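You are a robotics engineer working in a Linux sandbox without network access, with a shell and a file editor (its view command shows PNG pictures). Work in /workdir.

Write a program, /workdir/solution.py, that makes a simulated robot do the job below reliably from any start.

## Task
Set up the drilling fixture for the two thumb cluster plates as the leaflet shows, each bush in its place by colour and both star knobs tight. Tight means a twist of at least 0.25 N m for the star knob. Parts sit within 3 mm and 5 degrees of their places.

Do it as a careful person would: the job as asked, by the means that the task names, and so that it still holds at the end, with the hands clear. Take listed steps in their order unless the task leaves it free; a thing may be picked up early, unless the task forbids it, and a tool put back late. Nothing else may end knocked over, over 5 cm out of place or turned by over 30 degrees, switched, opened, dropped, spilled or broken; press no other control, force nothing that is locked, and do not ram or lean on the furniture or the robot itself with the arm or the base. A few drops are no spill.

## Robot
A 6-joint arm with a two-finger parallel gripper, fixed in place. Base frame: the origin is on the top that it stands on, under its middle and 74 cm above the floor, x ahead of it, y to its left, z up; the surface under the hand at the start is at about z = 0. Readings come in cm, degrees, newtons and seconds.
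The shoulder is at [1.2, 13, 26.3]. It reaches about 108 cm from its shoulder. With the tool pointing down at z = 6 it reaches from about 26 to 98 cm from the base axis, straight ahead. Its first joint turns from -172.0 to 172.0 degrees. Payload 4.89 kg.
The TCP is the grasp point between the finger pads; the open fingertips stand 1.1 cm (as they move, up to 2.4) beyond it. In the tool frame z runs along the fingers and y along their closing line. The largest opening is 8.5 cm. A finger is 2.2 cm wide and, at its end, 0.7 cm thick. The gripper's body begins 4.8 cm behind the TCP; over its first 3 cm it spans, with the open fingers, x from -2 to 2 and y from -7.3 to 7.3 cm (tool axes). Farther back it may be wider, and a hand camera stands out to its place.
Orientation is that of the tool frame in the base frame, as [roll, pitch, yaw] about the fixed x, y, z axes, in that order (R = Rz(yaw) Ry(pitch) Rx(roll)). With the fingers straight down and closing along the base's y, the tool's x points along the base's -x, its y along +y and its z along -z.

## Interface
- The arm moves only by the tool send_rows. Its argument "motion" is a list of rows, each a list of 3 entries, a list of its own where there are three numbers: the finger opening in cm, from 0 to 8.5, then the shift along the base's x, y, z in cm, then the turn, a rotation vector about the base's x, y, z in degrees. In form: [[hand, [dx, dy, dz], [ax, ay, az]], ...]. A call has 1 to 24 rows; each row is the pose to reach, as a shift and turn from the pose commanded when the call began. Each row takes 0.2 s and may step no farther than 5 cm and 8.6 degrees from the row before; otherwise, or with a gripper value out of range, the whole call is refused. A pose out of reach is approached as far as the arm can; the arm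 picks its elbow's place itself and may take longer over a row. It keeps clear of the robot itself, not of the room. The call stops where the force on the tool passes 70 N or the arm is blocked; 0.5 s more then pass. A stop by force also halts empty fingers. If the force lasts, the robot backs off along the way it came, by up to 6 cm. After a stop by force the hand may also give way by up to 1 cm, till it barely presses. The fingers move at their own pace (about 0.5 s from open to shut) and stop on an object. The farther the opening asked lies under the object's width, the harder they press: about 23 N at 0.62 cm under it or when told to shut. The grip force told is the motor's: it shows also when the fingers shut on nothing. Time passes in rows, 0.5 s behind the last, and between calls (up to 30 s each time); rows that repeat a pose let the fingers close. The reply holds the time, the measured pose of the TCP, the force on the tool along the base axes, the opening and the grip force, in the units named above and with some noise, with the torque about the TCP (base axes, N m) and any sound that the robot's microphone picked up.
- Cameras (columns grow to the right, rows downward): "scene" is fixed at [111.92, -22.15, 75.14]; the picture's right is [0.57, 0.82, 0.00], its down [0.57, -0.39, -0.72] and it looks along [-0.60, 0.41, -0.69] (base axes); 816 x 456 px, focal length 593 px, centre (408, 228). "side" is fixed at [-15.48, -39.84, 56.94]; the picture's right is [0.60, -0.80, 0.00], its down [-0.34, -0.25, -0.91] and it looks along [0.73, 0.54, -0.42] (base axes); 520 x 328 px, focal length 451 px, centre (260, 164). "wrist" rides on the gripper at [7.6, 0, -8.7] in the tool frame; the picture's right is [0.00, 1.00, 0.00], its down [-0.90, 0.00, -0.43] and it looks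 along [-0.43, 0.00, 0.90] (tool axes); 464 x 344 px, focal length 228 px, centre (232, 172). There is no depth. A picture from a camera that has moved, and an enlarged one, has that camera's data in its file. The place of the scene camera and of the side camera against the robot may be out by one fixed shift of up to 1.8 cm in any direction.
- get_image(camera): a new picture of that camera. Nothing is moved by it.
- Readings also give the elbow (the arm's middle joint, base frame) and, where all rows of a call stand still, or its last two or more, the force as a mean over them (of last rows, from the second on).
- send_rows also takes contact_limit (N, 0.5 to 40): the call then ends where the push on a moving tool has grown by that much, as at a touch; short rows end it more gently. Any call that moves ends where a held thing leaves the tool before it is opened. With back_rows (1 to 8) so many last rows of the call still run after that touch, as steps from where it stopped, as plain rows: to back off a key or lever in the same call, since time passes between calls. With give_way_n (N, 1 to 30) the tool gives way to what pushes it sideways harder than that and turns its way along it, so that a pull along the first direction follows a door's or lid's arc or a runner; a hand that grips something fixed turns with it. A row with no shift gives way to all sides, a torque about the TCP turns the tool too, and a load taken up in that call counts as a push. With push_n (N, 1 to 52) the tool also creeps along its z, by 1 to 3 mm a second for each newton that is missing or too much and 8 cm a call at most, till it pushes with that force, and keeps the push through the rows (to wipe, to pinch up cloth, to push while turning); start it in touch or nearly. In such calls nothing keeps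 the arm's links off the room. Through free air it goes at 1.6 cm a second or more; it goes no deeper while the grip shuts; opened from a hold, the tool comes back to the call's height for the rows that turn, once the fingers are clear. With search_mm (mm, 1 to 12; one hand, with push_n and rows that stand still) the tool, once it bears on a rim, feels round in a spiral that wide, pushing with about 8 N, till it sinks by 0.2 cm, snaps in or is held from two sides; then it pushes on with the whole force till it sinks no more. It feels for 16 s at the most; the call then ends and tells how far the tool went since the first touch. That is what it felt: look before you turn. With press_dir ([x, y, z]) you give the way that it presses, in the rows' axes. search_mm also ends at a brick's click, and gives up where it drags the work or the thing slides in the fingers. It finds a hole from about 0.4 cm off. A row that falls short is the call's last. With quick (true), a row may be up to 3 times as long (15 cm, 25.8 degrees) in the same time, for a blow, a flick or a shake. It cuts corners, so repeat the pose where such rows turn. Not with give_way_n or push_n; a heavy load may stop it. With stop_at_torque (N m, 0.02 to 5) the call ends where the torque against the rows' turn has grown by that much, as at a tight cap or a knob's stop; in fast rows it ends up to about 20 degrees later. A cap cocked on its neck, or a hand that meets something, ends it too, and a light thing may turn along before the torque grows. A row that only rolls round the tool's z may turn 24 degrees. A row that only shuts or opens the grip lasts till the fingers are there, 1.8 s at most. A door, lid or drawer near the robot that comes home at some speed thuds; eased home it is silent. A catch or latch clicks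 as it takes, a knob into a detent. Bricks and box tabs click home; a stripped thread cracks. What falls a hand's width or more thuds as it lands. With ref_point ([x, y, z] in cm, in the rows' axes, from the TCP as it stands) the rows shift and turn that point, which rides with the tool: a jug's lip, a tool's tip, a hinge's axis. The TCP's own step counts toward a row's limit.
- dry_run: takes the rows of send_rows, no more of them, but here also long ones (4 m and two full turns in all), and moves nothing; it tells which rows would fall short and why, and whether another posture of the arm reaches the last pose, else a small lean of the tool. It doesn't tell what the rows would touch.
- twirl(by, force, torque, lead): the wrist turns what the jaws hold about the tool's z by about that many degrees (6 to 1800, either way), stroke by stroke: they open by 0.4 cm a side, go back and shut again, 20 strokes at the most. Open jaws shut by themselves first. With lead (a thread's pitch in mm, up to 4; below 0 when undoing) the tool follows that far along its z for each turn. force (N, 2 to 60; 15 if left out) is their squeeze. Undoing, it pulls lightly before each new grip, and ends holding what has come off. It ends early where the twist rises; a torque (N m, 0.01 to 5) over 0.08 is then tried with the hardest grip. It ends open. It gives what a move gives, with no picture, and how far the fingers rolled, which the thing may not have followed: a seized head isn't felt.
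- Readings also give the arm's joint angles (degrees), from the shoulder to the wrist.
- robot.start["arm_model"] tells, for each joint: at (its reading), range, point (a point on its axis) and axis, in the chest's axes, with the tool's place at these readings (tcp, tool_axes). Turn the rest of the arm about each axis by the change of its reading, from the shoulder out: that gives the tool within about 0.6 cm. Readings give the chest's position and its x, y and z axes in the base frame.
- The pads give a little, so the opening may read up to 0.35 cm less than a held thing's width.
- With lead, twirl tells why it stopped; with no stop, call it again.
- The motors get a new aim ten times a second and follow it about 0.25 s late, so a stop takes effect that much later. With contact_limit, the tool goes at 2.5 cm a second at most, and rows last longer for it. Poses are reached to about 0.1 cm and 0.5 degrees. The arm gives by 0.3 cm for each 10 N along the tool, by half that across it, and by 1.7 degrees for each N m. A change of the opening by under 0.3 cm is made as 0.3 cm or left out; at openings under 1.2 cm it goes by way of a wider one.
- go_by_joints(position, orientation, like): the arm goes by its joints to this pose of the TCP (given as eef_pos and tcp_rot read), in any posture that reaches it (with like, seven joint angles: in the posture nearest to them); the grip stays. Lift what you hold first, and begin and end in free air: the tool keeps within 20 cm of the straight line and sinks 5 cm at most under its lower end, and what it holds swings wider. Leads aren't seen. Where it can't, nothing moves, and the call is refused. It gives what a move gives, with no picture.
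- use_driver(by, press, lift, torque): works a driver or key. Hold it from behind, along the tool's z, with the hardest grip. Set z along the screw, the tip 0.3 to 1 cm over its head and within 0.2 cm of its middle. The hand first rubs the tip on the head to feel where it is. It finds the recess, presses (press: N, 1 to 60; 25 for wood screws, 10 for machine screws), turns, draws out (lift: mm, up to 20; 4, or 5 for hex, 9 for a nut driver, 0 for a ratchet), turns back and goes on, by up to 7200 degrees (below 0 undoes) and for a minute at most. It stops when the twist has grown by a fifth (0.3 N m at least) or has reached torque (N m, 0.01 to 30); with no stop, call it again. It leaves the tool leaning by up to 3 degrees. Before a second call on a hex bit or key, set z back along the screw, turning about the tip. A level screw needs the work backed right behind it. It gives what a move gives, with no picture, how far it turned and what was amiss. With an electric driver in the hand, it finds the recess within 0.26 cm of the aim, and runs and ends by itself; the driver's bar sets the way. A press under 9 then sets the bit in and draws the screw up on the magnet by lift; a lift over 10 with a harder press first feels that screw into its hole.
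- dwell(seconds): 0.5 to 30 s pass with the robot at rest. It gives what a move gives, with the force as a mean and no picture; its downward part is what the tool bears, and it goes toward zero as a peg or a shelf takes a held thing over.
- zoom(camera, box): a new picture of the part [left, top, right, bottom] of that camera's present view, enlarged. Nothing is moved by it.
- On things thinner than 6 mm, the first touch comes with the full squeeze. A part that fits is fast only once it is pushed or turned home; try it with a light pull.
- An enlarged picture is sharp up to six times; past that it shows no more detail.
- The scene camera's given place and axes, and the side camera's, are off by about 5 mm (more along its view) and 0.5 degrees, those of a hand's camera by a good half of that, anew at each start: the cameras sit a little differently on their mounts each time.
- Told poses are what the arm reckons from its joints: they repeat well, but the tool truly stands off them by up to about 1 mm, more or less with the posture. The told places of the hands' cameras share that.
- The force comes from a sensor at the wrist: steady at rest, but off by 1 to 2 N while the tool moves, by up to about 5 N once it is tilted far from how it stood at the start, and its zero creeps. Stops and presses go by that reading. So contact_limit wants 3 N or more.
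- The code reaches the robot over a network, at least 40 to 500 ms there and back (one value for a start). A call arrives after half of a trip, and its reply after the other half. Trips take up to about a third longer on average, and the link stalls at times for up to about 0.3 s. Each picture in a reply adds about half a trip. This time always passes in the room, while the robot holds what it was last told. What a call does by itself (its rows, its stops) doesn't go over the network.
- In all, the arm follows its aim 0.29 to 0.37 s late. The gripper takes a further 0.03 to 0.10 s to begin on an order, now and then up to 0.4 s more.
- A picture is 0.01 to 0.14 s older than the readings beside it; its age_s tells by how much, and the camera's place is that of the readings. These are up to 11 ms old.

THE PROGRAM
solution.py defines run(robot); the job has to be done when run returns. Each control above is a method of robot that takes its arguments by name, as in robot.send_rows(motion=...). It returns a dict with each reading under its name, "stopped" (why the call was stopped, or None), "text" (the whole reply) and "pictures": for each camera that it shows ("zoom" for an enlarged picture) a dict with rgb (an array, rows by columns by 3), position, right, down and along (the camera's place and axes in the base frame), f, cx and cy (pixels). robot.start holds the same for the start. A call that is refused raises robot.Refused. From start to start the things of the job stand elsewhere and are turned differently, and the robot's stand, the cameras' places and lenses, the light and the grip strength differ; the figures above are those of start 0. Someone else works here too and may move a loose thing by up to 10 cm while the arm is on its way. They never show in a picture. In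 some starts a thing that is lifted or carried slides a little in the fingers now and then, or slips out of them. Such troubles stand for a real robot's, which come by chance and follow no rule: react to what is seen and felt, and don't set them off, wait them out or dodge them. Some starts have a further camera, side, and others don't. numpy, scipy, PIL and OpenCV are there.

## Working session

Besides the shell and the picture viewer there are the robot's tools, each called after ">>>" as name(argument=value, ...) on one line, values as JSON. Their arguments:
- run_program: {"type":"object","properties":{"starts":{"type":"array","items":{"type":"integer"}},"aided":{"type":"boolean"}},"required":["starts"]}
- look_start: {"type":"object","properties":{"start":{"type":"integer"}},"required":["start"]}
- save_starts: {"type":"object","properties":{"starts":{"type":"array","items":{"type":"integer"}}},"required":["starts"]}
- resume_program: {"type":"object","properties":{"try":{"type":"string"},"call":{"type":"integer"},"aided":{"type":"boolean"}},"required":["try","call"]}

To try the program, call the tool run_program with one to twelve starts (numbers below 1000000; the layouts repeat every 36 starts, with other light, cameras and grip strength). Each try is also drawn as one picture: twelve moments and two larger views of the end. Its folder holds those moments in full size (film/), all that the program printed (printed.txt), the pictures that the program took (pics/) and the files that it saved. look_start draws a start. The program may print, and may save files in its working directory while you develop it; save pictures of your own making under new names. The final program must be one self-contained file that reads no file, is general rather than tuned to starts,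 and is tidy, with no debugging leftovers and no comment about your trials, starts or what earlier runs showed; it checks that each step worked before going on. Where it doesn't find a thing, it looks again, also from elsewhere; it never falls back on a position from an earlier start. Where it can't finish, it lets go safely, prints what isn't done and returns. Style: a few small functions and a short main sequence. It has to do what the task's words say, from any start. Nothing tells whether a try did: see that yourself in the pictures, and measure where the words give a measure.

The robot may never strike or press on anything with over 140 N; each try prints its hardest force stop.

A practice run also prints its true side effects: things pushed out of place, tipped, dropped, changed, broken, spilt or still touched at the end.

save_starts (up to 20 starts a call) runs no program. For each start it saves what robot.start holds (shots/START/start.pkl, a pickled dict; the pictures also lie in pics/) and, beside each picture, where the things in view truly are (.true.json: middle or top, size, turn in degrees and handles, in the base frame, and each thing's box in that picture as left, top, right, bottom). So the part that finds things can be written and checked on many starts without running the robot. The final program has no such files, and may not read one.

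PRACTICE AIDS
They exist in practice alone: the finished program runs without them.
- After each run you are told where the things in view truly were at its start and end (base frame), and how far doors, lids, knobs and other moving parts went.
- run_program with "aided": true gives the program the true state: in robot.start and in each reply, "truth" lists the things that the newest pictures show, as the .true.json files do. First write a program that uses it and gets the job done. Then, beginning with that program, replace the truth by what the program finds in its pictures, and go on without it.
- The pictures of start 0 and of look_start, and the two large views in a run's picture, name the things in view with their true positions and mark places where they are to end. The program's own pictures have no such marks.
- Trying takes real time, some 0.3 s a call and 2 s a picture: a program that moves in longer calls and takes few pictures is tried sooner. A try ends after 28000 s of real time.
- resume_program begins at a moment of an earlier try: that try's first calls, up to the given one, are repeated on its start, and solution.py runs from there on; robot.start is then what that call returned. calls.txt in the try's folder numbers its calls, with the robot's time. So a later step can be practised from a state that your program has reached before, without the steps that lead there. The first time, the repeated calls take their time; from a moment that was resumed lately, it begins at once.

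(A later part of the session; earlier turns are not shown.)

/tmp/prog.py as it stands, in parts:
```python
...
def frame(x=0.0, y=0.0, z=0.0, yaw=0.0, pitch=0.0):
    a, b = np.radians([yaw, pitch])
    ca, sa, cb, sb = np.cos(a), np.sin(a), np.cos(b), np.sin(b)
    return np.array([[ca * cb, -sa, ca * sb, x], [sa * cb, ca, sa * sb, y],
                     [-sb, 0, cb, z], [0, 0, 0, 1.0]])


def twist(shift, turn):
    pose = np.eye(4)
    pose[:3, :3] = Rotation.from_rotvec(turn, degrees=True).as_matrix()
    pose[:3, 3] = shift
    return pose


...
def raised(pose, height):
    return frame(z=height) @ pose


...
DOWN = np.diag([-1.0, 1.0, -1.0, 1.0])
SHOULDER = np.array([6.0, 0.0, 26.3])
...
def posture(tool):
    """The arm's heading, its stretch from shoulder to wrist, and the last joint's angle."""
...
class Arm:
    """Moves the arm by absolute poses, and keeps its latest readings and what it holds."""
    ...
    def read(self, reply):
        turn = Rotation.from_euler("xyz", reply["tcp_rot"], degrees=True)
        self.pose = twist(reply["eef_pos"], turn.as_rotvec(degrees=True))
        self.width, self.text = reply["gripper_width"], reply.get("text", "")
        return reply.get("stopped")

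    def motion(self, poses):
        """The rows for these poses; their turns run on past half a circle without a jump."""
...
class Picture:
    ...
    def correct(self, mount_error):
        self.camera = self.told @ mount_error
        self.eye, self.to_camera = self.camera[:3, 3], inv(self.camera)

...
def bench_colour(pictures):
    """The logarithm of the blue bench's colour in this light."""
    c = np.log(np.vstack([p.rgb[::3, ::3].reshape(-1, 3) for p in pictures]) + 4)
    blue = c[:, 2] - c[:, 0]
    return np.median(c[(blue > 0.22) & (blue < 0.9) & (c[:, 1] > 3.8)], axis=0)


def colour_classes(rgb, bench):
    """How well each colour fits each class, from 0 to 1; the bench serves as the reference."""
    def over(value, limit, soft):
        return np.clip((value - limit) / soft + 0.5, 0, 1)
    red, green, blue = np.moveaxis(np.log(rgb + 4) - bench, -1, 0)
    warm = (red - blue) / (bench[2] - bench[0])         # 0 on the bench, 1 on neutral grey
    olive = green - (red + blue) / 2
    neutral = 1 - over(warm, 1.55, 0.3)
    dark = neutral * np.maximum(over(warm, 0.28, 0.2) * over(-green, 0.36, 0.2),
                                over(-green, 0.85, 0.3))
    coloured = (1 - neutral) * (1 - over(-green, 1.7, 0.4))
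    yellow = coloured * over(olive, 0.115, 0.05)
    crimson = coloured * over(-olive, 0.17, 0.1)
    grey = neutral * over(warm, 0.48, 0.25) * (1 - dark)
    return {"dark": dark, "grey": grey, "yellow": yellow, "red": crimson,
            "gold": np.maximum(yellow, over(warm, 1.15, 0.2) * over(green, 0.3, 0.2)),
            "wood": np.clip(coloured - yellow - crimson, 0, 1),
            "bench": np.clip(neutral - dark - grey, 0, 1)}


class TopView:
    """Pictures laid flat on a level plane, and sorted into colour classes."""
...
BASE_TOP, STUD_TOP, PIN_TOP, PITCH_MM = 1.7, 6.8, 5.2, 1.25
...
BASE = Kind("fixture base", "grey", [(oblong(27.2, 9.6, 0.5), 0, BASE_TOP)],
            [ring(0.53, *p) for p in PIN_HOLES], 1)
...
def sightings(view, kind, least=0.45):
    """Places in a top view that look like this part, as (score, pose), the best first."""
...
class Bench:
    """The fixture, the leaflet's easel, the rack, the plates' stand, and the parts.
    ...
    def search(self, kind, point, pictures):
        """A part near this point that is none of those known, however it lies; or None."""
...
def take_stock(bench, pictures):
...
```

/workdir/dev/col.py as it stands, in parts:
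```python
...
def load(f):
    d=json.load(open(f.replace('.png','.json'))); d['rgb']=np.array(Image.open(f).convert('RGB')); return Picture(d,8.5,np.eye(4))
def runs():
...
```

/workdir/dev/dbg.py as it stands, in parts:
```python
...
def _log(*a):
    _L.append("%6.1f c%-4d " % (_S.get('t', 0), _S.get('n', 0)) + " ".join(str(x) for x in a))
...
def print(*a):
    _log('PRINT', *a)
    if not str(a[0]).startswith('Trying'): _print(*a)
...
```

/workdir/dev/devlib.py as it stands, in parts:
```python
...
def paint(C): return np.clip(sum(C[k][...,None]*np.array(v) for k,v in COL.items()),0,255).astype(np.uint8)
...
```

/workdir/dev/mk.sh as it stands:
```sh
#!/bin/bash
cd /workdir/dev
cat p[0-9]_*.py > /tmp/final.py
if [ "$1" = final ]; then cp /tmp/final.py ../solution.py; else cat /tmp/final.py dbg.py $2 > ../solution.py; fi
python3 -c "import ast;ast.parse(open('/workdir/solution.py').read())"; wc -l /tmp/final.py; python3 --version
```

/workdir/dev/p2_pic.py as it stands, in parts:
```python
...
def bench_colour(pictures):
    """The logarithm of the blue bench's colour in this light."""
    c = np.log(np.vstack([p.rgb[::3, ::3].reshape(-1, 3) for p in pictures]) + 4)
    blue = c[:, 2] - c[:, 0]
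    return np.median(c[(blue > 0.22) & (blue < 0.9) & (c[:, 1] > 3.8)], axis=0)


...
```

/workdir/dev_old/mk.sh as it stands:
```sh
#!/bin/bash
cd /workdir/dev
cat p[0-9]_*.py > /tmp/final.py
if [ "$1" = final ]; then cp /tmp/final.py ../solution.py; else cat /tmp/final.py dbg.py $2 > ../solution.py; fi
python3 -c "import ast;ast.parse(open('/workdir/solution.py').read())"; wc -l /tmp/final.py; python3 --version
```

```bash
cd /workdir/dev; python3 - <<'E'
import re
s=open('p2_pic.py').read()
s=s.replace('''    blue = c[:, 2] - c[:, 0]
    return np.median(c[(blue > 0.22) & (blue < 0.9) & (c[:, 1] > 3.8)], axis=0)
''','''    c = c[c[:, 1] > 3.8]
    blue = c[:, 2] - c[:, 0]
    levels = np.arange(0.1, 0.95, 0.02)
    shares = np.array([np.mean(abs(blue - level) < 0.06) for level in levels])
    bluest = levels[shares > 0.35 * shares.max()].max()
    return np.median(c[abs(blue - bluest + 0.06) < 0.16], axis=0)
''')
s=s.replace('''    warm = (red - blue) / (bench[2] - bench[0])         # 0 on the bench, 1 on neutral grey
''','''    warm = (red - blue) / 0.39          # 0 on the bench, about 0.85 on neutral grey
''')
open('p2_new.txt','w').write(s)
E
cat > c25.py <<'E'
from col import *
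import prog, collections
from multiprocessing import Pool
src=open('p2_new.txt').read(); ns=dict(prog.__dict__); exec(src,ns)
old=(prog.bench_colour,prog.colour_classes); new=(ns['bench_colour'],ns['colour_classes'])
def one(a):
    s,r,F=a
    t=open(r+'/log.txt').read()
    m=re.search(r' c(\d+)\s+stock',t); n=int(m[1]) if m else 99
    m=re.search(r' cal \[.*?\] \S+ \[(.*?)\] \[(.*?)\]',t); err=twist(np.array(m[1].split(),float),np.array(m[2].split(),float)) if m else np.eye(4)
    P=[load(f) for f in sorted(glob.glob(r+'/pics/*zoom.png')) if int(os.path.basename(f)[:3])<=n]
    for p in P: p.correct(err)
    out=[]
    for bc,cc in (old,new):
        prog.bench_colour,prog.colour_classes=bc,cc
        b=bc(P[:2]); v=TopView(P[:2],b,raised(F,BASE_TOP),(60,60),3); sc=max([x[0] for x in sightings(v,BASE,0.3)]+[0])
        B=Bench(type('C',(),{})(),F); Q=P[2:] if s!=22 else P
        try:
            prog.take_stock(B,Q); c=collections.Counter(p.kind.name.split()[-1][:2]+p.kind.colour[0] for p in B.loose)
            want=dict(ter=1,bow=1,plg=2,kny=2,std=2,bug=2,bud=2,wag=2,pig=2)
            d={k:c[k]-want[k] for k in want if c[k]!=want[k]}
        except Trouble as e: d=str(e)
        out.append('BR %.2f/%.2f base %.2f %s'%(b[2]-b[0],B.camera.bench[2]-B.camera.bench[0],sc,d))
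    return '%d | %s | %s'%(s,*out)
if __name__=='__main__':
    with Pool(4) as p:
        for l in p.imap(one,sorted(runs(),key=lambda x:x[0])): print(l,flush=True)
E
nproc; time timeout 560 python3 c25.py
```

```text
2
0 | BR 0.54/0.53 base 0.89 {'kny': -2, 'bug': -1, 'bud': -1, 'wag': -2, 'pig': -2} | BR 0.54/0.54 base 0.81 {'kny': -2, 'bug': -1, 'bud': -1, 'wag': -2, 'pig': -2}
1 | BR 0.36/0.37 base 0.87 {'kny': -2, 'std': -1, 'bug': -1, 'wag': -2, 'pig': -2} | BR 0.36/0.36 base 0.89 {'kny': -2, 'std': -1, 'bug': -1, 'wag': -2, 'pig': -2}
2 | BR 0.35/0.34 base 0.39 {'kny': -2, 'std': -1, 'wag': -1, 'pig': -2} | BR 0.34/0.34 base 0.41 {'kny': -2, 'std': -1, 'wag': -1, 'pig': -2}
3 | BR 0.36/0.36 base 0.81 {'kny': -1, 'std': -1, 'bud': -1, 'wag': -2, 'pig': -2} | BR 0.36/0.36 base 0.84 {'kny': -1, 'std': -1, 'bud': -1, 'wag': -2, 'pig': -2}
4 | BR 0.43/0.43 base 0.93 {'kny': -2, 'std': -1, 'wag': -2, 'pig': -2} | BR 0.43/0.43 base 0.90 {'kny': -2, 'std': -1, 'wag': -2, 'pig': -2}
5 | BR 0.38/0.38 base 0.88 {'kny': -2, 'std': -1, 'bug': -2, 'wag': -2, 'pig': -2} | BR 0.38/0.38 base 0.88 {'kny': -2, 'std': -1, 'bug': -2, 'wag': -2, 'pig': -2}
6 | BR 0.45/0.45 base 0.93 {'kny': -2, 'bug': -1, 'wag': -2, 'pig': -2} | BR 0.45/0.45 base 0.91 {'kny': -2, 'bug': -1, 'wag': -2, 'pig': -2}
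7 | BR 0.30/0.30 base 0.78 {'kny': -2, 'std': -1, 'bud': -1, 'wag': -2, 'pig': -2} | BR 0.30/0.30 base 0.85 {'kny': -2, 'std': -1, 'bud': -1, 'wag': -2, 'pig': -2}
8 | BR 0.36/0.36 base 0.83 {'kny': -2, 'std': -2, 'bud': -1, 'wag': -2, 'pig': -2} | BR 0.36/0.36 base 0.85 {'kny': -2, 'std': -2, 'bud': -1, 'wag': -2, 'pig': -2}
9 | BR 0.43/0.43 base 0.88 {'kny': -2, 'std': -1, 'bug': -1, 'bud': -1, 'wag': -2, 'pig': -2} | BR 0.43/0.43 base 0.86 {'kny': -2, 'std': -1, 'bug': -1, 'bud': -1, 'wag': -2, 'pig': -2}
10 | BR 0.41/0.39 base 0.86 {'kny': -2, 'bug': -1, 'bud': -2, 'wag': -2, 'pig': -2} | BR 0.41/0.39 base 0.85 {'kny': -2, 'bug': -1, 'bud': -2, 'wag': -2, 'pig': -2}
11 | BR 0.39/0.40 base 0.88 {'kny': -1, 'std': -2, 'bug': -2, 'bud': -1, 'wag': -2, 'pig': -2} | BR 0.39/0.40 base 0.88 {'kny': -1, 'std': -2, 'bug': -2, 'bud': -1, 'wag': -2, 'pig': -2}
12 | BR 0.36/0.36 base 0.85 {'kny': -2, 'std': -2, 'bug': -1, 'bud': -1, 'wag': -2, 'pig': -2} | BR 0.36/0.36 base 0.86 {'kny': -2, 'std': -2, 'bug': -1, 'bud': -1, 'wag': -2, 'pig': -2}
13 | BR 0.38/0.39 base 0.86 {'kny': -2, 'std': -1, 'bug': -2, 'wag': -2, 'pig': -2} | BR 0.38/0.39 base 0.86 {'kny': -2, 'std': -1, 'bug': -2, 'wag': -2, 'pig': -2}
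14 | BR 0.41/0.42 base 0.89 {'kny': -2, 'std': -1, 'bug': -1, 'bud': -1, 'wag': -2, 'pig': -2} | BR 0.41/0.42 base 0.88 {'kny': -2, 'std': -1, 'bug': -1, 'bud': -1, 'wag': -2, 'pig': -2}
15 | BR 0.45/0.44 base 0.92 {'kny': -2, 'std': -1, 'bud': -1, 'wag': -2, 'pig': -2} | BR 0.44/0.44 base 0.91 {'kny': -2, 'std': -1, 'bud': -1, 'wag': -2, 'pig': -2}
17 | BR 0.40/0.39 base 0.81 {'kny': -2, 'std': -1, 'bug': -1, 'bud': -1, 'wag': -2, 'pig': -2} | BR 0.40/0.39 base 0.80 {'kny': -2, 'std': -1, 'bug': -1, 'bud': -1, 'wag': -2, 'pig': -2}
20 | BR 0.31/0.31 base 0.81 {'kny': -2, 'std': -2, 'bug': -1, 'wag': -2, 'pig': -2} | BR 0.31/0.31 base 0.89 {'kny': -2, 'std': -2, 'bug': -1, 'wag': -2, 'pig': -2}
21 | BR 0.43/0.44 base 0.91 {'kny': -2, 'std': -2, 'bug': -1, 'bud': -1, 'wag': -2, 'pig': -2} | BR 0.43/0.44 base 0.88 {'kny': -2, 'std': -2, 'bug': -1, 'bud': -1, 'wag': -2, 'pig': -2}
22 | BR 0.68/0.64 base 0.52 {'bow': -1, 'plg': 1, 'kny': -1, 'bug': -1, 'bud': -1, 'wag': -1, 'pig': -2} | BR 0.72/0.72 base 0.84 {'kny': -1, 'bud': -1}
23 | BR 0.33/0.35 base 0.76 {'bud': -1} | BR 0.33/0.35 base 0.79 {'bud': -1}
24 | BR 0.27/0.26 base 0.77 {'kny': -2, 'std': -2, 'bug': -1, 'bud': -1} | BR 0.26/0.26 base 0.87 {'kny': -2, 'std': -2, 'bug': -1, 'bud': -1, 'pig': 3}
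25 | BR 0.38/0.38 base 0.85 {'kny': -2, 'std': -2, 'bug': -1, 'wag': -2, 'pig': -2} | BR 0.38/0.38 base 0.85 {'kny': -2, 'std': -2, 'bug': -1, 'wag': -2, 'pig': -2}
26 | BR 0.39/0.38 base 0.87 {} | BR 0.39/0.38 base 0.87 {}
27 | BR 0.34/0.33 base 0.85 {} | BR 0.34/0.34 base 0.88 {}
36 | BR 0.25/0.25 base 0.78 {'kny': -2, 'bug': -1, 'bud': -1, 'wag': -2, 'pig': -2} | BR 0.26/0.25 base 0.85 {'kny': -2, 'bug': -1, 'bud': -1, 'wag': -2, 'pig': -2}
38 | BR 0.31/0.31 base 0.78 {'kny': -2, 'std': -2, 'bud': -1, 'wag': -2, 'pig': -2} | BR 0.31/0.31 base 0.87 {'kny': -2, 'std': -2, 'bud': -1, 'wag': -2, 'pig': -2}
42 | BR 0.35/0.36 base 0.89 {'kny': -2, 'bug': -1, 'bud': -1, 'wag': -2, 'pig': -2} | BR 0.35/0.36 base 0.92 {'kny': -2, 'bug': -1, 'bud': -1, 'wag': -2, 'pig': -2}
43 | BR 0.40/0.40 base 0.46 {'kny': -2, 'std': -2, 'bud': -1, 'wag': -2, 'pig': -2} | BR 0.41/0.40 base 0.46 {'kny': -2, 'std': -2, 'bud': -1, 'wag': -2, 'pig': -2}
44 | BR 0.39/0.40 base 0.89 {'kny': -2, 'std': -2, 'bud': -1, 'wag': -2, 'pig': -2} | BR 0.39/0.40 base 0.89 {'kny': -2, 'std': -2, 'bud': -1, 'wag': -2, 'pig': -2}
45 | BR 0.25/0.24 base 0.77 the leaflet was not found | BR 0.25/0.23 base 0.88 {'kny': -2, 'std': -1, 'bug': -1, 'bud': -1, 'wag': -2, 'pig': -2}
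46 | BR 0.40/0.42 base 0.92 {'kny': -2, 'bug': -1, 'bud': -2, 'wag': -2, 'pig': -2} | BR 0.40/0.42 base 0.92 {'kny': -2, 'bug': -1, 'bud': -2, 'wag': -2, 'pig': -2}
47 | BR 0.34/0.35 base 0.87 {'std': -1, 'bud': 1} | BR 0.34/0.34 base 0.91 {'std': -1, 'bud': 1}
48 | BR 0.34/0.34 base 0.80 {'kny': -2, 'std': -2, 'bug': -1, 'bud': -1, 'wag': -2, 'pig': -2} | BR 0.34/0.34 base 0.85 {'kny': -2, 'std': -2, 'bug': -1, 'bud': -1, 'wag': -2, 'pig': -2}
49 | BR 0.38/0.37 base 0.85 {'kny': -2, 'std': -1, 'bug': -2, 'wag': -2, 'pig': -2} | BR 0.38/0.37 base 0.86 {'kny': -2, 'std': -1, 'bug': -2, 'wag': -2, 'pig': -2}
50 | BR 0.43/0.43 base 0.85 {'kny': -2, 'std': -1, 'bud': -1, 'wag': -2, 'pig': -2} | BR 0.43/0.43 base 0.82 {'kny': -2, 'std': -1, 'bud': -1, 'wag': -2, 'pig': -2}
51 | BR 0.39/0.39 base 0.90 {'bud': -1} | BR 0.39/0.39 base 0.90 {'bud': -1}
52 | BR 0.39/0.39 base 0.89 {} | BR 0.39/0.39 base 0.89 {}
53 | BR 0.42/0.42 base 0.91 {} | BR 0.42/0.42 base 0.89 {}
54 | BR 0.47/0.47 base 0.92 {'pig': 1} | BR 0.47/0.47 base 0.91 {}
55 | BR 0.37/0.37 base 0.82 {'kny': -2, 'std': -1, 'bug': -2, 'bud': -2, 'wag': -2, 'pig': -2} | BR 0.37/0.37 base 0.83 {'kny': -2, 'std': -1, 'bug': -2, 'bud': -2, 'wag': -2, 'pig': -2}
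real	2m9.481s
user	4m12.102s
sys	0m2.607s
```

```bash
cd /workdir/runs; ls 026_start25/pics | grep png | tr '\n' ' '; echo; grep -m3 -o '^.\{0,60\}stock' 026_start25/log.txt; head -50 026_start25/calls.txt | cut -c1-100 | grep zoom; ls 026_start26/pics | grep png | tr '\n' ' '
```

```text
000_scene.png 000_side.png 000_wrist.png 006_zoom.png 007_zoom.png 012_zoom.png 013_zoom.png 016_zoom.png 017_zoom.png 021_zoom.png 022_zoom.png 028_zoom.png 029_zoom.png 034_zoom.png 035_zoom.png 040_zoom.png 041_zoom.png 048_zoom.png 054_zoom.png 067_zoom.png 074_zoom.png 080_zoom.png 086_zoom.png 098_zoom.png 105_zoom.png 111_zoom.png 117_zoom.png 128_zoom.png 135_zoom.png 141_zoom.png 146_zoom.png 157_zoom.png 164_zoom.png 169_zoom.png 175_zoom.png 185_zoom.png 191_zoom.png 198_zoom.png 204_zoom.png 211_zoom.png 217_zoom.png 226_zoom.png 233_zoom.png 238_zoom.png 244_zoom.png 253_zoom.png 259_zoom.png 264_zoom.png 270_zoom.png 280_zoom.png 286_zoom.png 291_zoom.png 297_zoom.png 306_zoom.png 313_zoom.png 318_zoom.png 322_zoom.png 328_zoom.png 337_zoom.png 344_zoom.png 349_zoom.png 354_zoom.png 363_zoom.png 369_zoom.png 374_zoom.png 380_zoom.png 388_zoom.png 395_zoom.png 400_zoom.png 405_zoom.png 415_zoom.png 421_zoom.png 426_zoom.png 431_zoom.png 441_zoom.png 448_zoom.png 453_zoom.png 459_zoom.png 467_zoom.png 484_zoom.png 489_zoom.png 497_zoom.png 
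  19.2 c19   stock
  42.2 c34   stock
5 6.5 s zoom
6 7.0 s zoom
10 11.9 s zoom
11 12.4 s zoom
14 15.7 s zoom
15 16.3 s zoom
18 19.5 s zoom
19 20.1 s zoom
23 29.8 s zoom
24 30.3 s zoom
28 36.3 s zoom
29 36.8 s zoom
33 42.6 s zoom
34 43.2 s zoom
39 53.5 s zoom
44 59.6 s zoom
000_scene.png 000_side.png 000_wrist.png 006_zoom.png 007_zoom.png 011_zoom.png 013_zoom.png 016_zoom.png 017_zoom.png 021_zoom.png 022_zoom.png 025_zoom.png 026_zoom.png 030_zoom.png 031_zoom.png 037_zoom.png 038_zoom.png 043_zoom.png 044_zoom.png 049_zoom.png 050_zoom.png 057_zoom.png 063_zoom.png 074_zoom.png 081_zoom.png 087_zoom.png 093_zoom.png 103_zoom.png 110_zoom.png 116_zoom.png 121_zoom.png 132_zoom.png 139_zoom.png 145_zoom.png 150_zoom.png 161_zoom.png 168_zoom.png 173_zoom.png 179_zoom.png 189_zoom.png 196_zoom.png 201_zoom.png 207_zoom.png 215_zoom.png 222_zoom.png 228_zoom.png 233_zoom.png 242_zoom.png 248_zoom.png 254_zoom.png 259_zoom.png 269_zoom.png 276_zoom.png 281_zoom.png 286_zoom.png 296_zoom.png 302_zoom.png 308_zoom.png 313_zoom.png 323_zoom.png 329_zoom.png 335_zoom.png 340_zoom.png 348_zoom.png 355_zoom.png 360_zoom.png 365_zoom.png 374_zoom.png 382_zoom.png 387_zoom.png 392_zoom.png 401_zoom.png 407_zoom.png 412_zoom.png 417_zoom.png 427_zoom.png 433_zoom.png 438_zoom.png 444_zoom.png 452_zoom.png 468_zoom.png 473_zoom.png 490_zoom.png 494_zoom.png 498_zoom.png 503_zoom.png 511_zoom.png 
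```

```bash
cd /workdir/dev; python3 - <<'E'
s=open('c25.py').read()
s=s.replace("P=[load(f) for f in sorted(glob.glob(r+'/pics/*zoom.png')) if int(os.path.basename(f)[:3])<=n]","k=sum(1 for l in open(r+'/calls.txt') if 'zoom' in l and l.split()[0].isdigit() and int(l.split()[0])<=n); P=[load(f) for f in sorted(glob.glob(r+'/pics/*zoom.png'))[:k]]")
s=s.replace("return '%d | %s | %s'%(s,*out)","return '%d | %s | %s'%(s,*out) if not all(o.endswith('{}') for o in out) else 'ok'")
s=s.replace("print(l,flush=True)","print(l,end=' ' if l=='ok' else '\\n',flush=True)")
open('c25.py','w').write(s)
E
time timeout 560 python3 c25.py
```

```text
0 | BR 0.54/0.53 base 0.89 {'pig': -2} | BR 0.54/0.53 base 0.81 {}
1 | BR 0.36/0.36 base 0.87 {'bug': -1} | BR 0.36/0.37 base 0.89 {'bug': -1}
ok 3 | BR 0.36/0.36 base 0.81 {'kny': -1, 'std': -1, 'bud': 2} | BR 0.36/0.36 base 0.84 {'kny': -1, 'std': -1, 'bud': 2}
4 | BR 0.43/0.42 base 0.93 {'kny': -1} | BR 0.43/0.42 base 0.90 {'kny': -1}
5 | BR 0.38/0.38 base 0.88 {'kny': -1} | BR 0.38/0.38 base 0.88 {'kny': -1}
6 | BR 0.45/0.45 base 0.93 {'kny': -2, 'bud': -1} | BR 0.45/0.45 base 0.91 {'kny': -2, 'bud': -1}
7 | BR 0.30/0.30 base 0.78 {'kny': -1} | BR 0.30/0.30 base 0.85 {'kny': -1}
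8 | BR 0.36/0.36 base 0.83 {'std': -1} | BR 0.36/0.36 base 0.85 {'std': -1}
ok ok 11 | BR 0.39/0.40 base 0.88 {'std': -1, 'bud': 1} | BR 0.39/0.40 base 0.88 {'std': -1, 'bud': 1}
ok ok 14 | BR 0.41/0.41 base 0.89 {'kny': -1, 'std': -1} | BR 0.41/0.41 base 0.88 {'kny': -1, 'std': -1}
15 | BR 0.45/0.44 base 0.92 {'kny': -1, 'bud': -1} | BR 0.44/0.45 base 0.91 {'kny': -1, 'bud': -1}
17 | BR 0.40/0.39 base 0.81 {'kny': -1} | BR 0.40/0.40 base 0.80 {'kny': -1}
ok ok 22 | BR 0.68/0.64 base 0.52 {'bow': -1, 'plg': 1, 'kny': -1, 'bug': -1, 'bud': -1, 'wag': -1, 'pig': -2} | BR 0.72/0.72 base 0.84 {'kny': -1, 'bud': -1}
ok 24 | BR 0.27/0.26 base 0.77 {} | BR 0.26/0.26 base 0.87 {'pig': 2}
ok 26 | BR 0.39/0.39 base 0.87 {'pig': -1} | BR 0.39/0.39 base 0.87 {'pig': -1}
27 | BR 0.34/0.33 base 0.85 {} | BR 0.34/0.34 base 0.88 {'bud': 1}
36 | BR 0.25/0.26 base 0.78 {'bud': -1, 'pig': 1} | BR 0.26/0.25 base 0.85 {'bud': -1}
ok 42 | BR 0.35/0.36 base 0.89 {'kny': -2} | BR 0.35/0.36 base 0.92 {'kny': -2}
43 | BR 0.40/0.40 base 0.46 {'kny': -1, 'std': -1} | BR 0.41/0.40 base 0.46 {'kny': -1, 'std': -1}
44 | BR 0.39/0.40 base 0.89 {'kny': -1, 'std': -1} | BR 0.39/0.40 base 0.89 {'kny': -1, 'std': -1}
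45 | BR 0.25/0.24 base 0.77 {'wag': -1} | BR 0.25/0.23 base 0.88 {}
ok ok ok ok 50 | BR 0.43/0.43 base 0.85 {'kny': -1, 'std': -1} | BR 0.43/0.43 base 0.82 {'kny': -1, 'std': -1}
ok ok ok 54 | BR 0.47/0.47 base 0.92 {'bud': -1} | BR 0.47/0.47 base 0.91 {}
55 | BR 0.37/0.37 base 0.82 {'kny': -1, 'std': -1} | BR 0.37/0.37 base 0.83 {'kny': -1, 'std': -1}
real	3m12.561s
user	6m13.879s
sys	0m2.726s
```

```bash
cd /workdir/dev; cp p2_new.txt p2_pic.py; cat > c26.py <<'E'
from col import *
ims=[]
for s,r,F in runs():
    if s not in (22,24,45,0): continue
    t=open(r+'/log.txt').read()
    m=re.search(r' c(\d+)\s+stock',t); n=int(m[1]) if m else 99
    m=re.search(r' cal \[.*?\] \S+ \[(.*?)\] \[(.*?)\]',t); err=twist(np.array(m[1].split(),float),np.array(m[2].split(),float)) if m else np.eye(4)
    k=sum(1 for l in open(r+'/calls.txt') if 'zoom' in l and l.split()[0].isdigit() and int(l.split()[0])<=n); P=[load(f) for f in sorted(glob.glob(r+'/pics/*zoom.png'))[:k]]
    for p in P: p.correct(err)
    b=bench_colour(P); v=TopView(P[2:],b,raised(F,1.2),(90,60),5)
    ims.append(np.hstack([v.rgb.astype(np.uint8),paint(v.classes)])[::-1])
cv2.imwrite('/tmp/d.png',np.vstack(ims)[...,::-1])
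E
python3 c26.py
```

```text
(no output)
```

View /tmp/d.png

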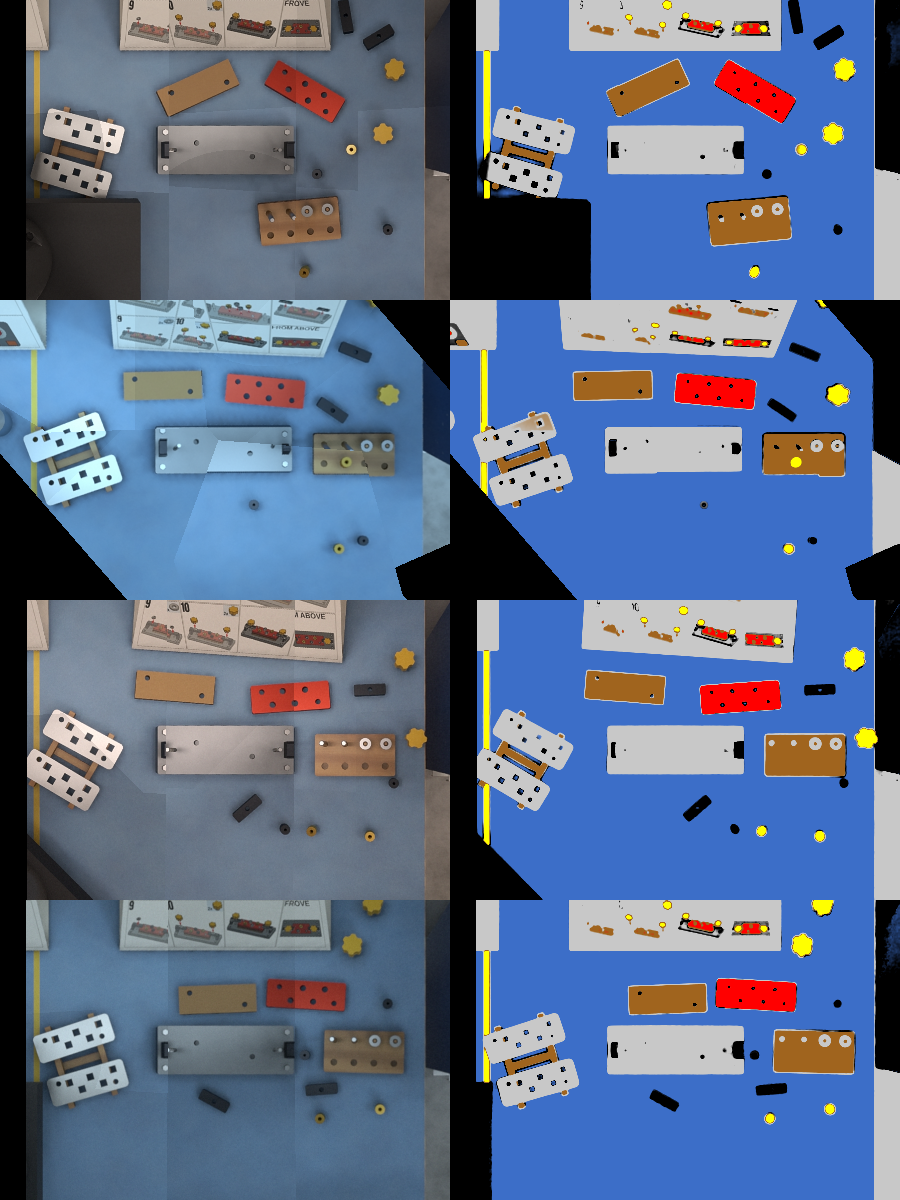

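```bash
cd /workdir; grep -n "DRY" runs/027_start24/log.txt | head -5 | cut -c1-900; grep -c DRY runs/027_start24/log.txt; grep -v DRY runs/027_start24/log.txt | cut -c1-220 | sed -n 1,40p
```

```text
15:  46.8 c40       DRY would fall short: row 7, 8, 9 (row 7: the arm would meet the robot's body; short by 10.3 cm and 32.0 degrees; no clear posture reaches the last pose from here; it does with the tool turned by [0.0, 30.0, 0.0] degrees about the base axes) [[-4.0, 5.0, 0.0, -7.0, -4.0, -16.0], [-4.0, 5.0, -17.0, -7.0, -4.0, -16.0], [-4.0, 5.0, -19.0, -7.0, -4.0, -16.0], [-4.0, 5.0, -17.0, -7.0, -4.0, -16.0], [-4.0, 5.0, -9.0, -7.0, -4.0, -16.0], [-23.0, 3.0, -9.0, -9.0, -0.0, -73.0], [-41.0, 2.0, -9.0, -9.0, 4.0, -131.0], [-41.0, 2.0, -17.0, -9.0, 4.0, -131.0], [-41.0, 2.0, -19.0, -9.0, 4.0, -131.0]]
16:  46.8 c41       DRY would fall short: row 7, 8, 9 (row 7: the arm would meet the robot's body; short by 11.3 cm and 34.0 degrees; no clear posture reaches the last pose from here; it does with the tool turned by [0.0, 30.0, 0.0] degrees about the base axes) [[-4.0, 4.0, 0.0, -7.0, -4.0, -16.0], [-4.0, 4.0, -17.0, -7.0, -4.0, -16.0], [-4.0, 4.0, -19.0, -7.0, -4.0, -16.0], [-4.0, 4.0, -17.0, -7.0, -4.0, -16.0], [-4.0, 4.0, -9.0, -7.0, -4.0, -16.0], [-23.0, 3.0, -9.0, -9.0, -0.0, -73.0], [-42.0, 2.0, -9.0, -9.0, 4.0, -131.0], [-42.0, 2.0, -17.0, -9.0, 4.0, -131.0], [-42.0, 2.0, -19.0, -9.0, 4.0, -131.0]]
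17:  46.8 c42       DRY would fall short: row 7, 8, 9 (row 7: the arm would meet the robot's body; short by 9.4 cm and 30.0 degrees; no clear posture reaches the last pose from here; it does with the tool turned by [0.0, 30.0, 0.0] degrees about the base axes) [[-4.0, 6.0, 0.0, -7.0, -4.0, -16.0], [-4.0, 6.0, -17.0, -7.0, -4.0, -16.0], [-4.0, 6.0, -19.0, -7.0, -4.0, -16.0], [-4.0, 6.0, -17.0, -7.0, -4.0, -16.0], [-4.0, 6.0, -9.0, -7.0, -4.0, -16.0], [-22.0, 4.0, -9.0, -9.0, -0.0, -73.0], [-40.0, 2.0, -9.0, -9.0, 4.0, -131.0], [-40.0, 2.0, -17.0, -9.0, 4.0, -131.0], [-40.0, 2.0, -19.0, -9.0, 4.0, -131.0]]
18:  46.8 c43       DRY would fall short: row 8, 9, 10 (row 8: the arm would meet the robot's body; short by 11.7 cm and 36.0 degrees; no clear posture reaches the last pose from here; it does with the tool turned by [0.0, 30.0, 0.0] degrees about the base axes) [[-4.0, 4.0, 0.0, -2.0, -1.0, -16.0], [-4.0, 4.0, -17.0, -2.0, -1.0, -16.0], [-4.0, 4.0, -19.0, -2.0, -1.0, -16.0], [-4.0, 4.0, -17.0, -2.0, -1.0, -16.0], [-4.0, 4.0, -9.0, -2.0, -1.0, -16.0], [-16.0, 3.0, -9.0, -5.0, -0.0, -54.0], [-29.0, 3.0, -9.0, -5.0, 0.0, -93.0], [-41.0, 2.0, -9.0, -2.0, 1.0, -131.0], [-41.0, 2.0, -17.0, -2.0, 1.0, -131.0], [-41.0, 2.0, -19.0, -2.0, 1.0, -131.0]]
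19:  46.8 c44       DRY would fall short: row 8, 9, 10 (row 8: the arm would meet the robot's body; short by 8.6 cm and 27.0 degrees; no clear posture reaches the last pose from here; it does with the tool turned by [0.0, 15.0, 0.0] degrees about the base axes) [[-4.0, 5.0, 0.0, -12.0, -7.0, -16.0], [-4.0, 5.0, -17.0, -12.0, -7.0, -16.0], [-4.0, 5.0, -19.0, -12.0, -7.0, -16.0], [-4.0, 5.0, -17.0, -12.0, -7.0, -16.0], [-4.0, 5.0, -9.0, -12.0, -7.0, -16.0], [-16.0, 4.0, -9.0, -12.0, -3.0, -54.0], [-29.0, 3.0, -9.0, -13.0, 2.0, -92.0], [-41.0, 2.0, -9.0, -16.0, 8.0, -130.0], [-41.0, 2.0, -17.0, -16.0, 8.0, -130.0], [-41.0, 2.0, -19.0, -16.0, 8.0, -130.0]]
48
   6.2 c6        fit find_fixture fixture base share 0.88 d [0.1  0.15 0.17] rot [ 0.    0.   -1.22]
  17.3 c19   stock 16 [('drill template', [15.8, 12.0, 0.0]), ('backing board', [-5.5, 12.7, 0.0]), ('thumb cluster plate', [-30.8, -5.2, 1.4]), ('thumb cluster plate', [-28.3, 3.7, 1.4]), ('star knob', [31.4, 3.3, -0.0]
  25.7 c24       fit calibrate fixture base share 0.91 d [ 0.02 -0.23  0.11] rot [ 0.    0.   -0.01]
  25.7 c24       fit calibrate fixture base share 0.91 d [-0.  0.  0.] rot [0. 0. 0.]
  31.2 c29       fit calibrate fixture base share 0.99 d [0.06 0.09 0.18] rot [ 0.    0.   -0.01]
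  31.2 c29       fit calibrate fixture base share 0.99 d [0. 0. 0.] rot [ 0.  0. -0.]
  36.7 c34       fit calibrate fixture base share 0.96 d [0.41 0.18 0.22] rot [ 0.  0. -0.]
  36.7 c34       fit calibrate fixture base share 0.96 d [-0.  0.  0.] rot [0. 0. 0.]
  36.7 c34       fit calibrate fixture base share 0.98 d [-0.   -0.02  0.  ] rot [0.   0.   0.28]
  36.7 c34       fit calibrate fixture base share 0.98 d [ 0. -0.  0.] rot [0. 0. 0.]
  36.7 c34   cal [ 23.45 -40.09   0.  ] -90.0 [0.33 0.09 0.23] [-0.08 -0.05 -0.29]
  36.7 c34   stock 16 [('drill template', [16.0, 11.8, 0.0]), ('backing board', [-5.3, 12.6, 0.0]), ('thumb cluster plate', [-30.7, -5.1, 1.4]), ('thumb cluster plate', [-28.2, 3.7, 1.4]), ('star knob', [31.5, 3.1, 0.0])
  46.8 c39     near [('backing board', [-5.3, 12.6, 0.0], 1.0)]
  46.8 c39     plan backing board [-5.3  12.64  0.  ] tilt 0 to [0.  0.  1.8] 0 cpu 1.1 dry 0 None
  46.8 c55     plan backing board [-5.3  12.64  0.  ] tilt 0 to [ -2.17 -24.5    0.  ] 0 cpu 3.7 dry 16 None
  46.8 c71     plan backing board [-5.3  12.64  0.  ] tilt 0 to [  4.17 -29.5    0.  ] 0 cpu 4.1 dry 16 None
  46.8 c87     plan backing board [-5.3  12.64  0.  ] tilt 0 to [ -4.17 -32.5    0.  ] 0 cpu 4.7 dry 16 None
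  46.8 c87     plan backing board [-5.3  12.64  0.  ] tilt 0 to [0.  0.  1.8] 0 cpu 1.2 dry 0 None
  75.1 c88   Traceback (most recent call last):
  File "solution.py", line 1670, in run
    _run(_Robot(robot))
    ~~~~^^^^^^^^^^^^^^^
  File "solution.py", line 1596, in run
    do_step(arm, bench, kind, bench.fixture @ place, entry)
    ~~~~~~~^^^^^^^^^^^^^^^^^^^^^^^^^^^^^^^^^^^^^^^^^^^^^^^^
  File "solution.py", line 1632, in g
    r = f(*a, **k); after(r, a, _tm.process_time() - t); return r
  File "solution.py", line 1575, in do_step
    done = bring(arm, bench, kind, goal, entry)
  File "solution.py", line 1532, in bring
    for part in locate(arm, bench, kind):
                ~~~~~~^^^^^^^^^^^^^^^^^^
  File "solution.py", line 1350, in locate
    take_stock(bench, survey(arm, bench, shift))
                      ~~~~~~^^^^^^^^^^^^^^^^^^^
  File "solution.py", line 1244, in survey
    withdraw(arm, bench)
    ~~~~~~~~^^^^^^^^^^^^
  File "solution.py", line 1195, in withdraw
    travel(arm, bench, drawn_in(bench.fixture @ frame(0, -8, SAFE_HEIGHT - 6) @ DOWN, 0))
```

View /workdir/runs/027_start24/pics/000_scene.png

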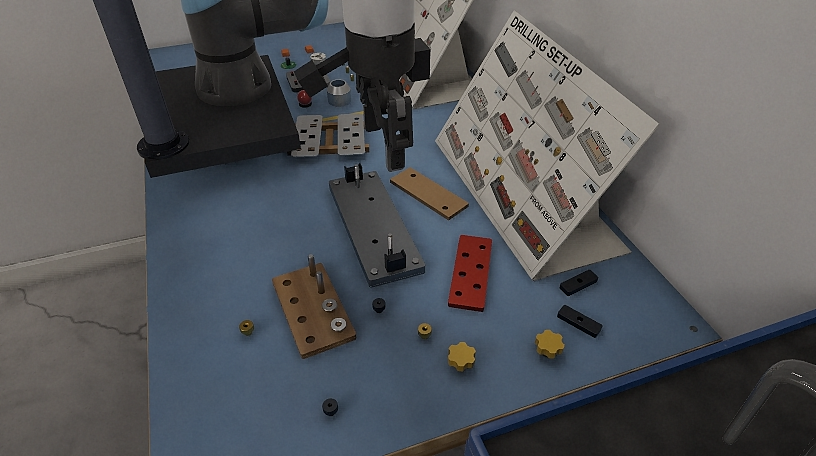

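```bash
cd /workdir/dev; cat > only.py <<'E'

def _probe(robot):
    arm = Arm(robot)
    for z, lean, spin in ((5, 0, 0), (30, 0, 0), (5, 0, 90), (5, 25, 0), (5, -25, 0)):
        for r in (32, 40, 50, 60, 70):
            res = []
            for sign in (-1, 1):
                poses = [frame(*SHOULDER[:2], 0, sign * b) @ frame(r, 0, z, 0, lean) @ frame(yaw=spin) @ DOWN for b in np.arange(60, 130, 3.5)]
                first = [frame(*SHOULDER[:2], 0, sign * b) @ frame(max(r, 45), 0, 30, spin * k) @ DOWN for b, k in ((10, 0.5), (40, 1), (60, 1))]
                try: t = robot.dry_run(motion=arm.motion(first + poses))['text']
                except robot.Refused as e: res.append('ref'); continue
                import re
                m = re.search(r'fall short: row (\d+).*?\(row \d+: ([^;]*)', t)
                if m:
                    i = int(m[1]) - 4
                    res.append('%s h=%.0f s=%.0f %s' % (i, *posture(poses[max(i, 0)])[:2], m[2][-12:]))
                else: res.append('free')
            _log(z, lean, spin, r, res)
_run = _probe
E
./mk.sh dev only.py
```

```text
1604 /tmp/final.py
Python 3.13.15
```

>>> run_program(starts=[24,0])

```text
start 24: the program ran to its end; ended at 12 s after 50 calls; force stops 0; side effects: none; picture: runs/028_start24/film.png
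truly, at the start (base frame, cm): backing board middle [36.1, -34.7, 0.5], turned 115.0 degrees; thumb cluster plate middle [18.4, -9.3, 1.6], turned -107.0 degrees; thumb cluster plate middle [27.2, -11.8, 1.6], turned -105.0 degrees; drill template middle [35.3, -56.0, 0.5], turned 59.0 degrees; wide drill bush middle [23.6, -65.3, 1.0], turned 94.0 degrees; narrow drill bush middle [18.7, -58.5, 1.0], turned 149.0 degrees; narrow drill bush middle [7.7, -72.5, 1.0], turned 45.0 degrees; wide drill bush middle [-0.8, -56.0, 1.0], turned -27.0 degrees; locating pin middle [10.8, -48.7, 3.0], turned -85.0 degrees; clamp strap middle [46.4, -70.8, 0.5], turned 121.0 degrees; clamp washer middle [11.6, -56.7, 2.2], turned -85.0 degrees; locating pin middle [11.2, -52.7, 3.0], turned -85.0 degrees; clamp strap middle [50.6, -64.1, 0.5], turned 10.0 degrees; clamp washer middle [11.9, -60.7, 2.2], turned -85.0 degrees; star knob middle [26.7, -71.5, 1.3], turned -118.0 degrees; star knob middle [39.2, -73.7, 1.3], turned 71.0 degrees
truly, at the end (base frame, cm): backing board middle [36.1, -34.7, 0.5], turned 115.0 degrees; thumb cluster plate middle [18.4, -9.3, 1.6], turned -107.0 degrees; thumb cluster plate middle [27.2, -11.8, 1.6], turned -105.0 degrees; drill template middle [35.3, -56.0, 0.5], turned 59.0 degrees; wide drill bush middle [23.6, -65.3, 1.0], turned 94.0 degrees; narrow drill bush middle [18.7, -58.5, 1.0], turned 149.0 degrees; narrow drill bush middle [7.7, -72.5, 1.0], turned 45.0 degrees; wide drill bush middle [-0.8, -56.0, 1.0], turned -27.0 degrees; locating pin middle [10.8, -48.7, 3.0], turned -85.0 degrees; clamp strap middle [46.4, -70.8, 0.5], turned 121.0 degrees; clamp washer middle [11.6, -56.7, 2.2], turned -85.0 degrees; locating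 pin middle [11.2, -52.7, 3.0], turned -85.0 degrees; clamp strap middle [50.6, -64.1, 0.5], turned 10.0 degrees; clamp washer middle [11.9, -60.7, 2.2], turned -85.0 degrees; star knob middle [26.7, -71.5, 1.3], turned -118.0 degrees; star knob middle [39.2, -73.7, 1.3], turned 71.0 degrees
t=0 retries=0 hunts=0 rss=99MB

start 0: the program ran to its end; ended at 3 s after 50 calls; force stops 0; side effects: none; picture: runs/028_start0/film.png
truly, at the start (base frame, cm): backing board middle [48.5, 28.8, 0.5], turned 2.0 degrees; thumb cluster plate middle [22.6, 12.0, 1.6], turned 16.0 degrees; thumb cluster plate middle [19.9, 20.8, 1.6], turned 18.0 degrees; drill template middle [66.2, 29.6, 0.5], turned 177.0 degrees; wide drill bush middle [69.0, 4.9, 1.0], turned -164.0 degrees; narrow drill bush middle [66.1, 17.5, 1.0], turned 165.0 degrees; narrow drill bush middle [82.5, 27.7, 1.0], turned 157.0 degrees; wide drill bush middle [80.9, 6.8, 1.0], turned -9.0 degrees; locating pin middle [71.8, 20.5, 3.0], turned -1.0 degrees; clamp strap middle [47.8, 8.2, 0.5], turned 151.0 degrees; clamp washer middle [79.8, 20.3, 2.2], turned -1.0 degrees; locating pin middle [75.8, 20.4, 3.0], turned -1.0 degrees; clamp strap middle [69.2, 10.5, 0.5], turned -176.0 degrees; clamp washer middle [83.8, 20.2, 2.2], turned -1.0 degrees; star knob middle [75.5, 39.0, 1.3], turned 83.0 degrees; star knob middle [79.5, 47.3, 1.3], turned 12.0 degrees
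truly, at the end (base frame, cm): backing board middle [48.5, 28.8, 0.5], turned 2.0 degrees; thumb cluster plate middle [22.6, 12.0, 1.6], turned 16.0 degrees; thumb cluster plate middle [19.9, 20.8, 1.6], turned 18.0 degrees; drill template middle [66.2, 29.6, 0.5], turned 177.0 degrees; wide drill bush middle [69.0, 4.9, 1.0], turned -164.0 degrees; narrow drill bush middle [66.1, 17.5, 1.0], turned 165.0 degrees; narrow drill bush middle [82.5, 27.7, 1.0], turned 157.0 degrees; wide drill bush middle [80.9, 6.8, 1.0], turned -9.0 degrees; locating pin middle [71.8, 20.5, 3.0], turned -1.0 degrees; clamp strap middle [47.8, 8.2, 0.5], turned 151.0 degrees; clamp washer middle [79.8, 20.3, 2.2], turned -1.0 degrees; locating pin middle [75.8, 20.4, 3.0], turned -1.0 degrees; clamp strap middle [69.2, 10.5, 0.5], turned -176.0 degrees; clamp washer middle [83.8, 20.2, 2.2], turned -1.0 degrees; star knob middle [75.5, 39.0, 1.3], turned 83.0 degrees; star knob middle [79.5, 47.3, 1.3], turned 12.0 degrees
t=0 retries=0 hunts=0 rss=99MB
```

```bash
cd /workdir; cut -c14- runs/028_start24/log.txt; echo; cut -c14- runs/028_start0/log.txt | head -10
```

```text
5 0 0 32 ["7 h=-109 s=19 robot's body", 'free']
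5 0 0 40 ["9 h=-111 s=28 robot's body", 'free']
5 0 0 50 ["10 h=-110 s=38 robot's body", 'free']
5 0 0 60 ["12 h=-115 s=49 robot's body", 'free']
5 0 0 70 ["15 h=-123 s=59 robot's body", 'free']
30 0 0 32 ["8 h=-113 s=34 robot's body", "0 h=35 s=34 robot's body"]
30 0 0 40 ["8 h=-107 s=39 robot's body", 'free']
30 0 0 50 ["12 h=-117 s=47 robot's body", 'free']
30 0 0 60 ["11 h=-111 s=56 robot's body", 'free']
30 0 0 70 ["12 h=-113 s=65 robot's body", 'free']
5 0 90 32 ["7 h=-109 s=19 robot's body", 'free']
5 0 90 40 ["9 h=-111 s=28 robot's body", 'free']
5 0 90 50 ["10 h=-110 s=38 robot's body", 'free']
5 0 90 60 ["12 h=-115 s=49 robot's body", 'free']
5 0 90 70 ["15 h=-123 s=59 robot's body", 'free']
5 25 0 32 ["10 h=-113 s=31 robot's body", 'free']
5 25 0 40 ["10 h=-110 s=40 robot's body", 'free']
5 25 0 50 ["12 h=-115 s=50 robot's body", 'free']
5 25 0 60 ["15 h=-123 s=60 robot's body", 'free']
5 25 0 70 ['free', 'free']
5 -25 0 32 ["0 h=-98 s=8 robot's body", "0 h=22 s=8 robot's body"]
5 -25 0 40 ["6 h=-108 s=18 robot's body", 'free']
5 -25 0 50 ["9 h=-111 s=29 robot's body", 'free']
5 -25 0 60 ["12 h=-118 s=39 robot's body", 'free']
5 -25 0 70 ["14 h=-122 s=49 robot's body", 'free']

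5 0 0 32 ["7 h=-109 s=19 robot's body", 'free']
5 0 0 40 ["9 h=-111 s=28 robot's body", 'free']
5 0 0 50 ["10 h=-110 s=38 robot's body", 'free']
5 0 0 60 ["12 h=-115 s=49 robot's body", 'free']
5 0 0 70 ["15 h=-123 s=59 robot's body", 'free']
30 0 0 32 ["8 h=-113 s=34 robot's body", "0 h=35 s=34 robot's body"]
30 0 0 40 ["8 h=-107 s=39 robot's body", 'free']
30 0 0 50 ["12 h=-117 s=47 robot's body", 'free']
30 0 0 60 ["11 h=-111 s=56 robot's body", 'free']
30 0 0 70 ["12 h=-113 s=65 robot's body", 'free']
```

```bash
cd /workdir; grep -n "left the tool" runs/026_start21/log.txt | head -3 | cut -c1-100; n=$(grep -n "left the tool" runs/026_start21/log.txt | head -1 | cut -d: -f1); sed -n "$((n-12)),$((n+6))p" runs/026_start21/log.txt | cut -c1-420; c=$(sed -n "${n}p" runs/026_start21/log.txt | awk '{print $2}' | tr -d c); awk -v c=$c '$1>=c-10 && $1<=c+3' runs/026_start21/calls.txt | cut -c1-200; ls runs/026_start21/film
```

```text
44: 190.5 c127      send_rows {} | 2, 0.0, 1.0]] stopped in row 7: the held thing left the tool; the
45: 190.5 c127  PRINT Trying again: a move was stopped (stopped in row 7: the held thing left the to
46: 193.5 c129      send_rows {} | stopped in row 4: the held thing left the tool; the commanded pos
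 130.3 c90     plan backing board [-12.72  12.3    0.  ] tilt 0 to [0.  0.  1.8] 0 cpu 0.5 dry 0 slant 0/0 tool [0.   0.   2.19] take 0.1/6.80 leave 0.0/6.80
 137.4 c94       fit take_hold backing board share 0.95 d [-0.02  0.03  0.  ] rot [ 0.    0.   -0.03]
 141.3 c96       lower missing -0.04 w 6.83
 151.1 c103      fit look_in_hand backing board share 0.82 d [ 0.04 -0.01  0.  ] rot [ 0.   -0.    0.18]
 151.1 c103      fit look_in_hand backing board share 0.91 d [ 0.03 -0.01 -0.08] rot [-0.3   0.16  0.02]
 158.4 c106      lower missing 0.11 w 5.59
 162.2 c109      fit is_seen_at backing board share 0.87 d [ 0.06 -0.01  0.  ] rot [ 0.    0.   -0.28]
 162.2 c109  DONE backing board
 168.3 c114    near [('thumb cluster plate', [-29.3, -0.1, 1.4], 0.95), ('thumb cluster plate', [-34.0, -7.9, 1.4], 0.97)]
 168.3 c115    plan thumb cluster plate [-29.31  -0.06   1.4 ] tilt 0 to [0.  0.  2.7] 0 cpu 0.5 dry 0 slant 18/18 tool [-0.52  0.    1.62] take 1.0/6.80 leave 2.4/6.80
 176.8 c119      fit take_hold thumb cluster plate share 0.85 d [-0.02  0.04  0.  ] rot [ 0.    0.   -0.05]
 180.6 c121      lower missing -0.02 w 6.80
 190.5 c127      send_rows {} | 2, 0.0, 1.0]] stopped in row 7: the held thing left the tool; the commanded pose is now the measured one [-8.53  0.4  10.09] [  6.  -42.9  14. ] w 1.05 []
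 190.5 c127  PRINT Trying again: a move was stopped (stopped in row 7: the held thing left the tool; the commanded pose is now the measured one).
 193.5 c129      send_rows {} | stopped in row 4: the held thing left the tool; the commanded pose is now the measured one [-9.83  1.15 13.45] [ 0.3 -0.8 -0.9] w 1.67 []
 210.2 c142    HUNT thumb cluster plate at [-8.    0.26  2.  ] cpu 4 None truth []
 219.2 c147    near [('thumb cluster plate', [-34.1, -7.9, 1.4], 0.96)]
 219.2 c147    plan thumb cluster plate [-34.06  -7.95   1.4 ] tilt 0 to [0.  0.  2.7] 0 cpu 0.2 dry 0 None
 230.9 c154      lower missing -0.06 w 3.51
117 174.8 s send_rows
118 176.8 s send_rows
119 177.2 s zoom
120 178.8 s send_rows
121 180.6 s send_rows
122 182.8 s send_rows
123 184.6 s send_rows
124 185.0 s dry_run
125 186.6 s send_rows
126 188.2 s send_rows
127 190.5 s send_rows
128 192.0 s send_rows
129 193.5 s send_rows
130 195.4 s send_rows
00_0s.png
01_25s.png
02_48s.png
03_78s.png
04_102s.png
05_130s.png
06_162s.png
07_202s.png
08_254s.png
09_334s.png
10_417s.png
11_505s.png
```

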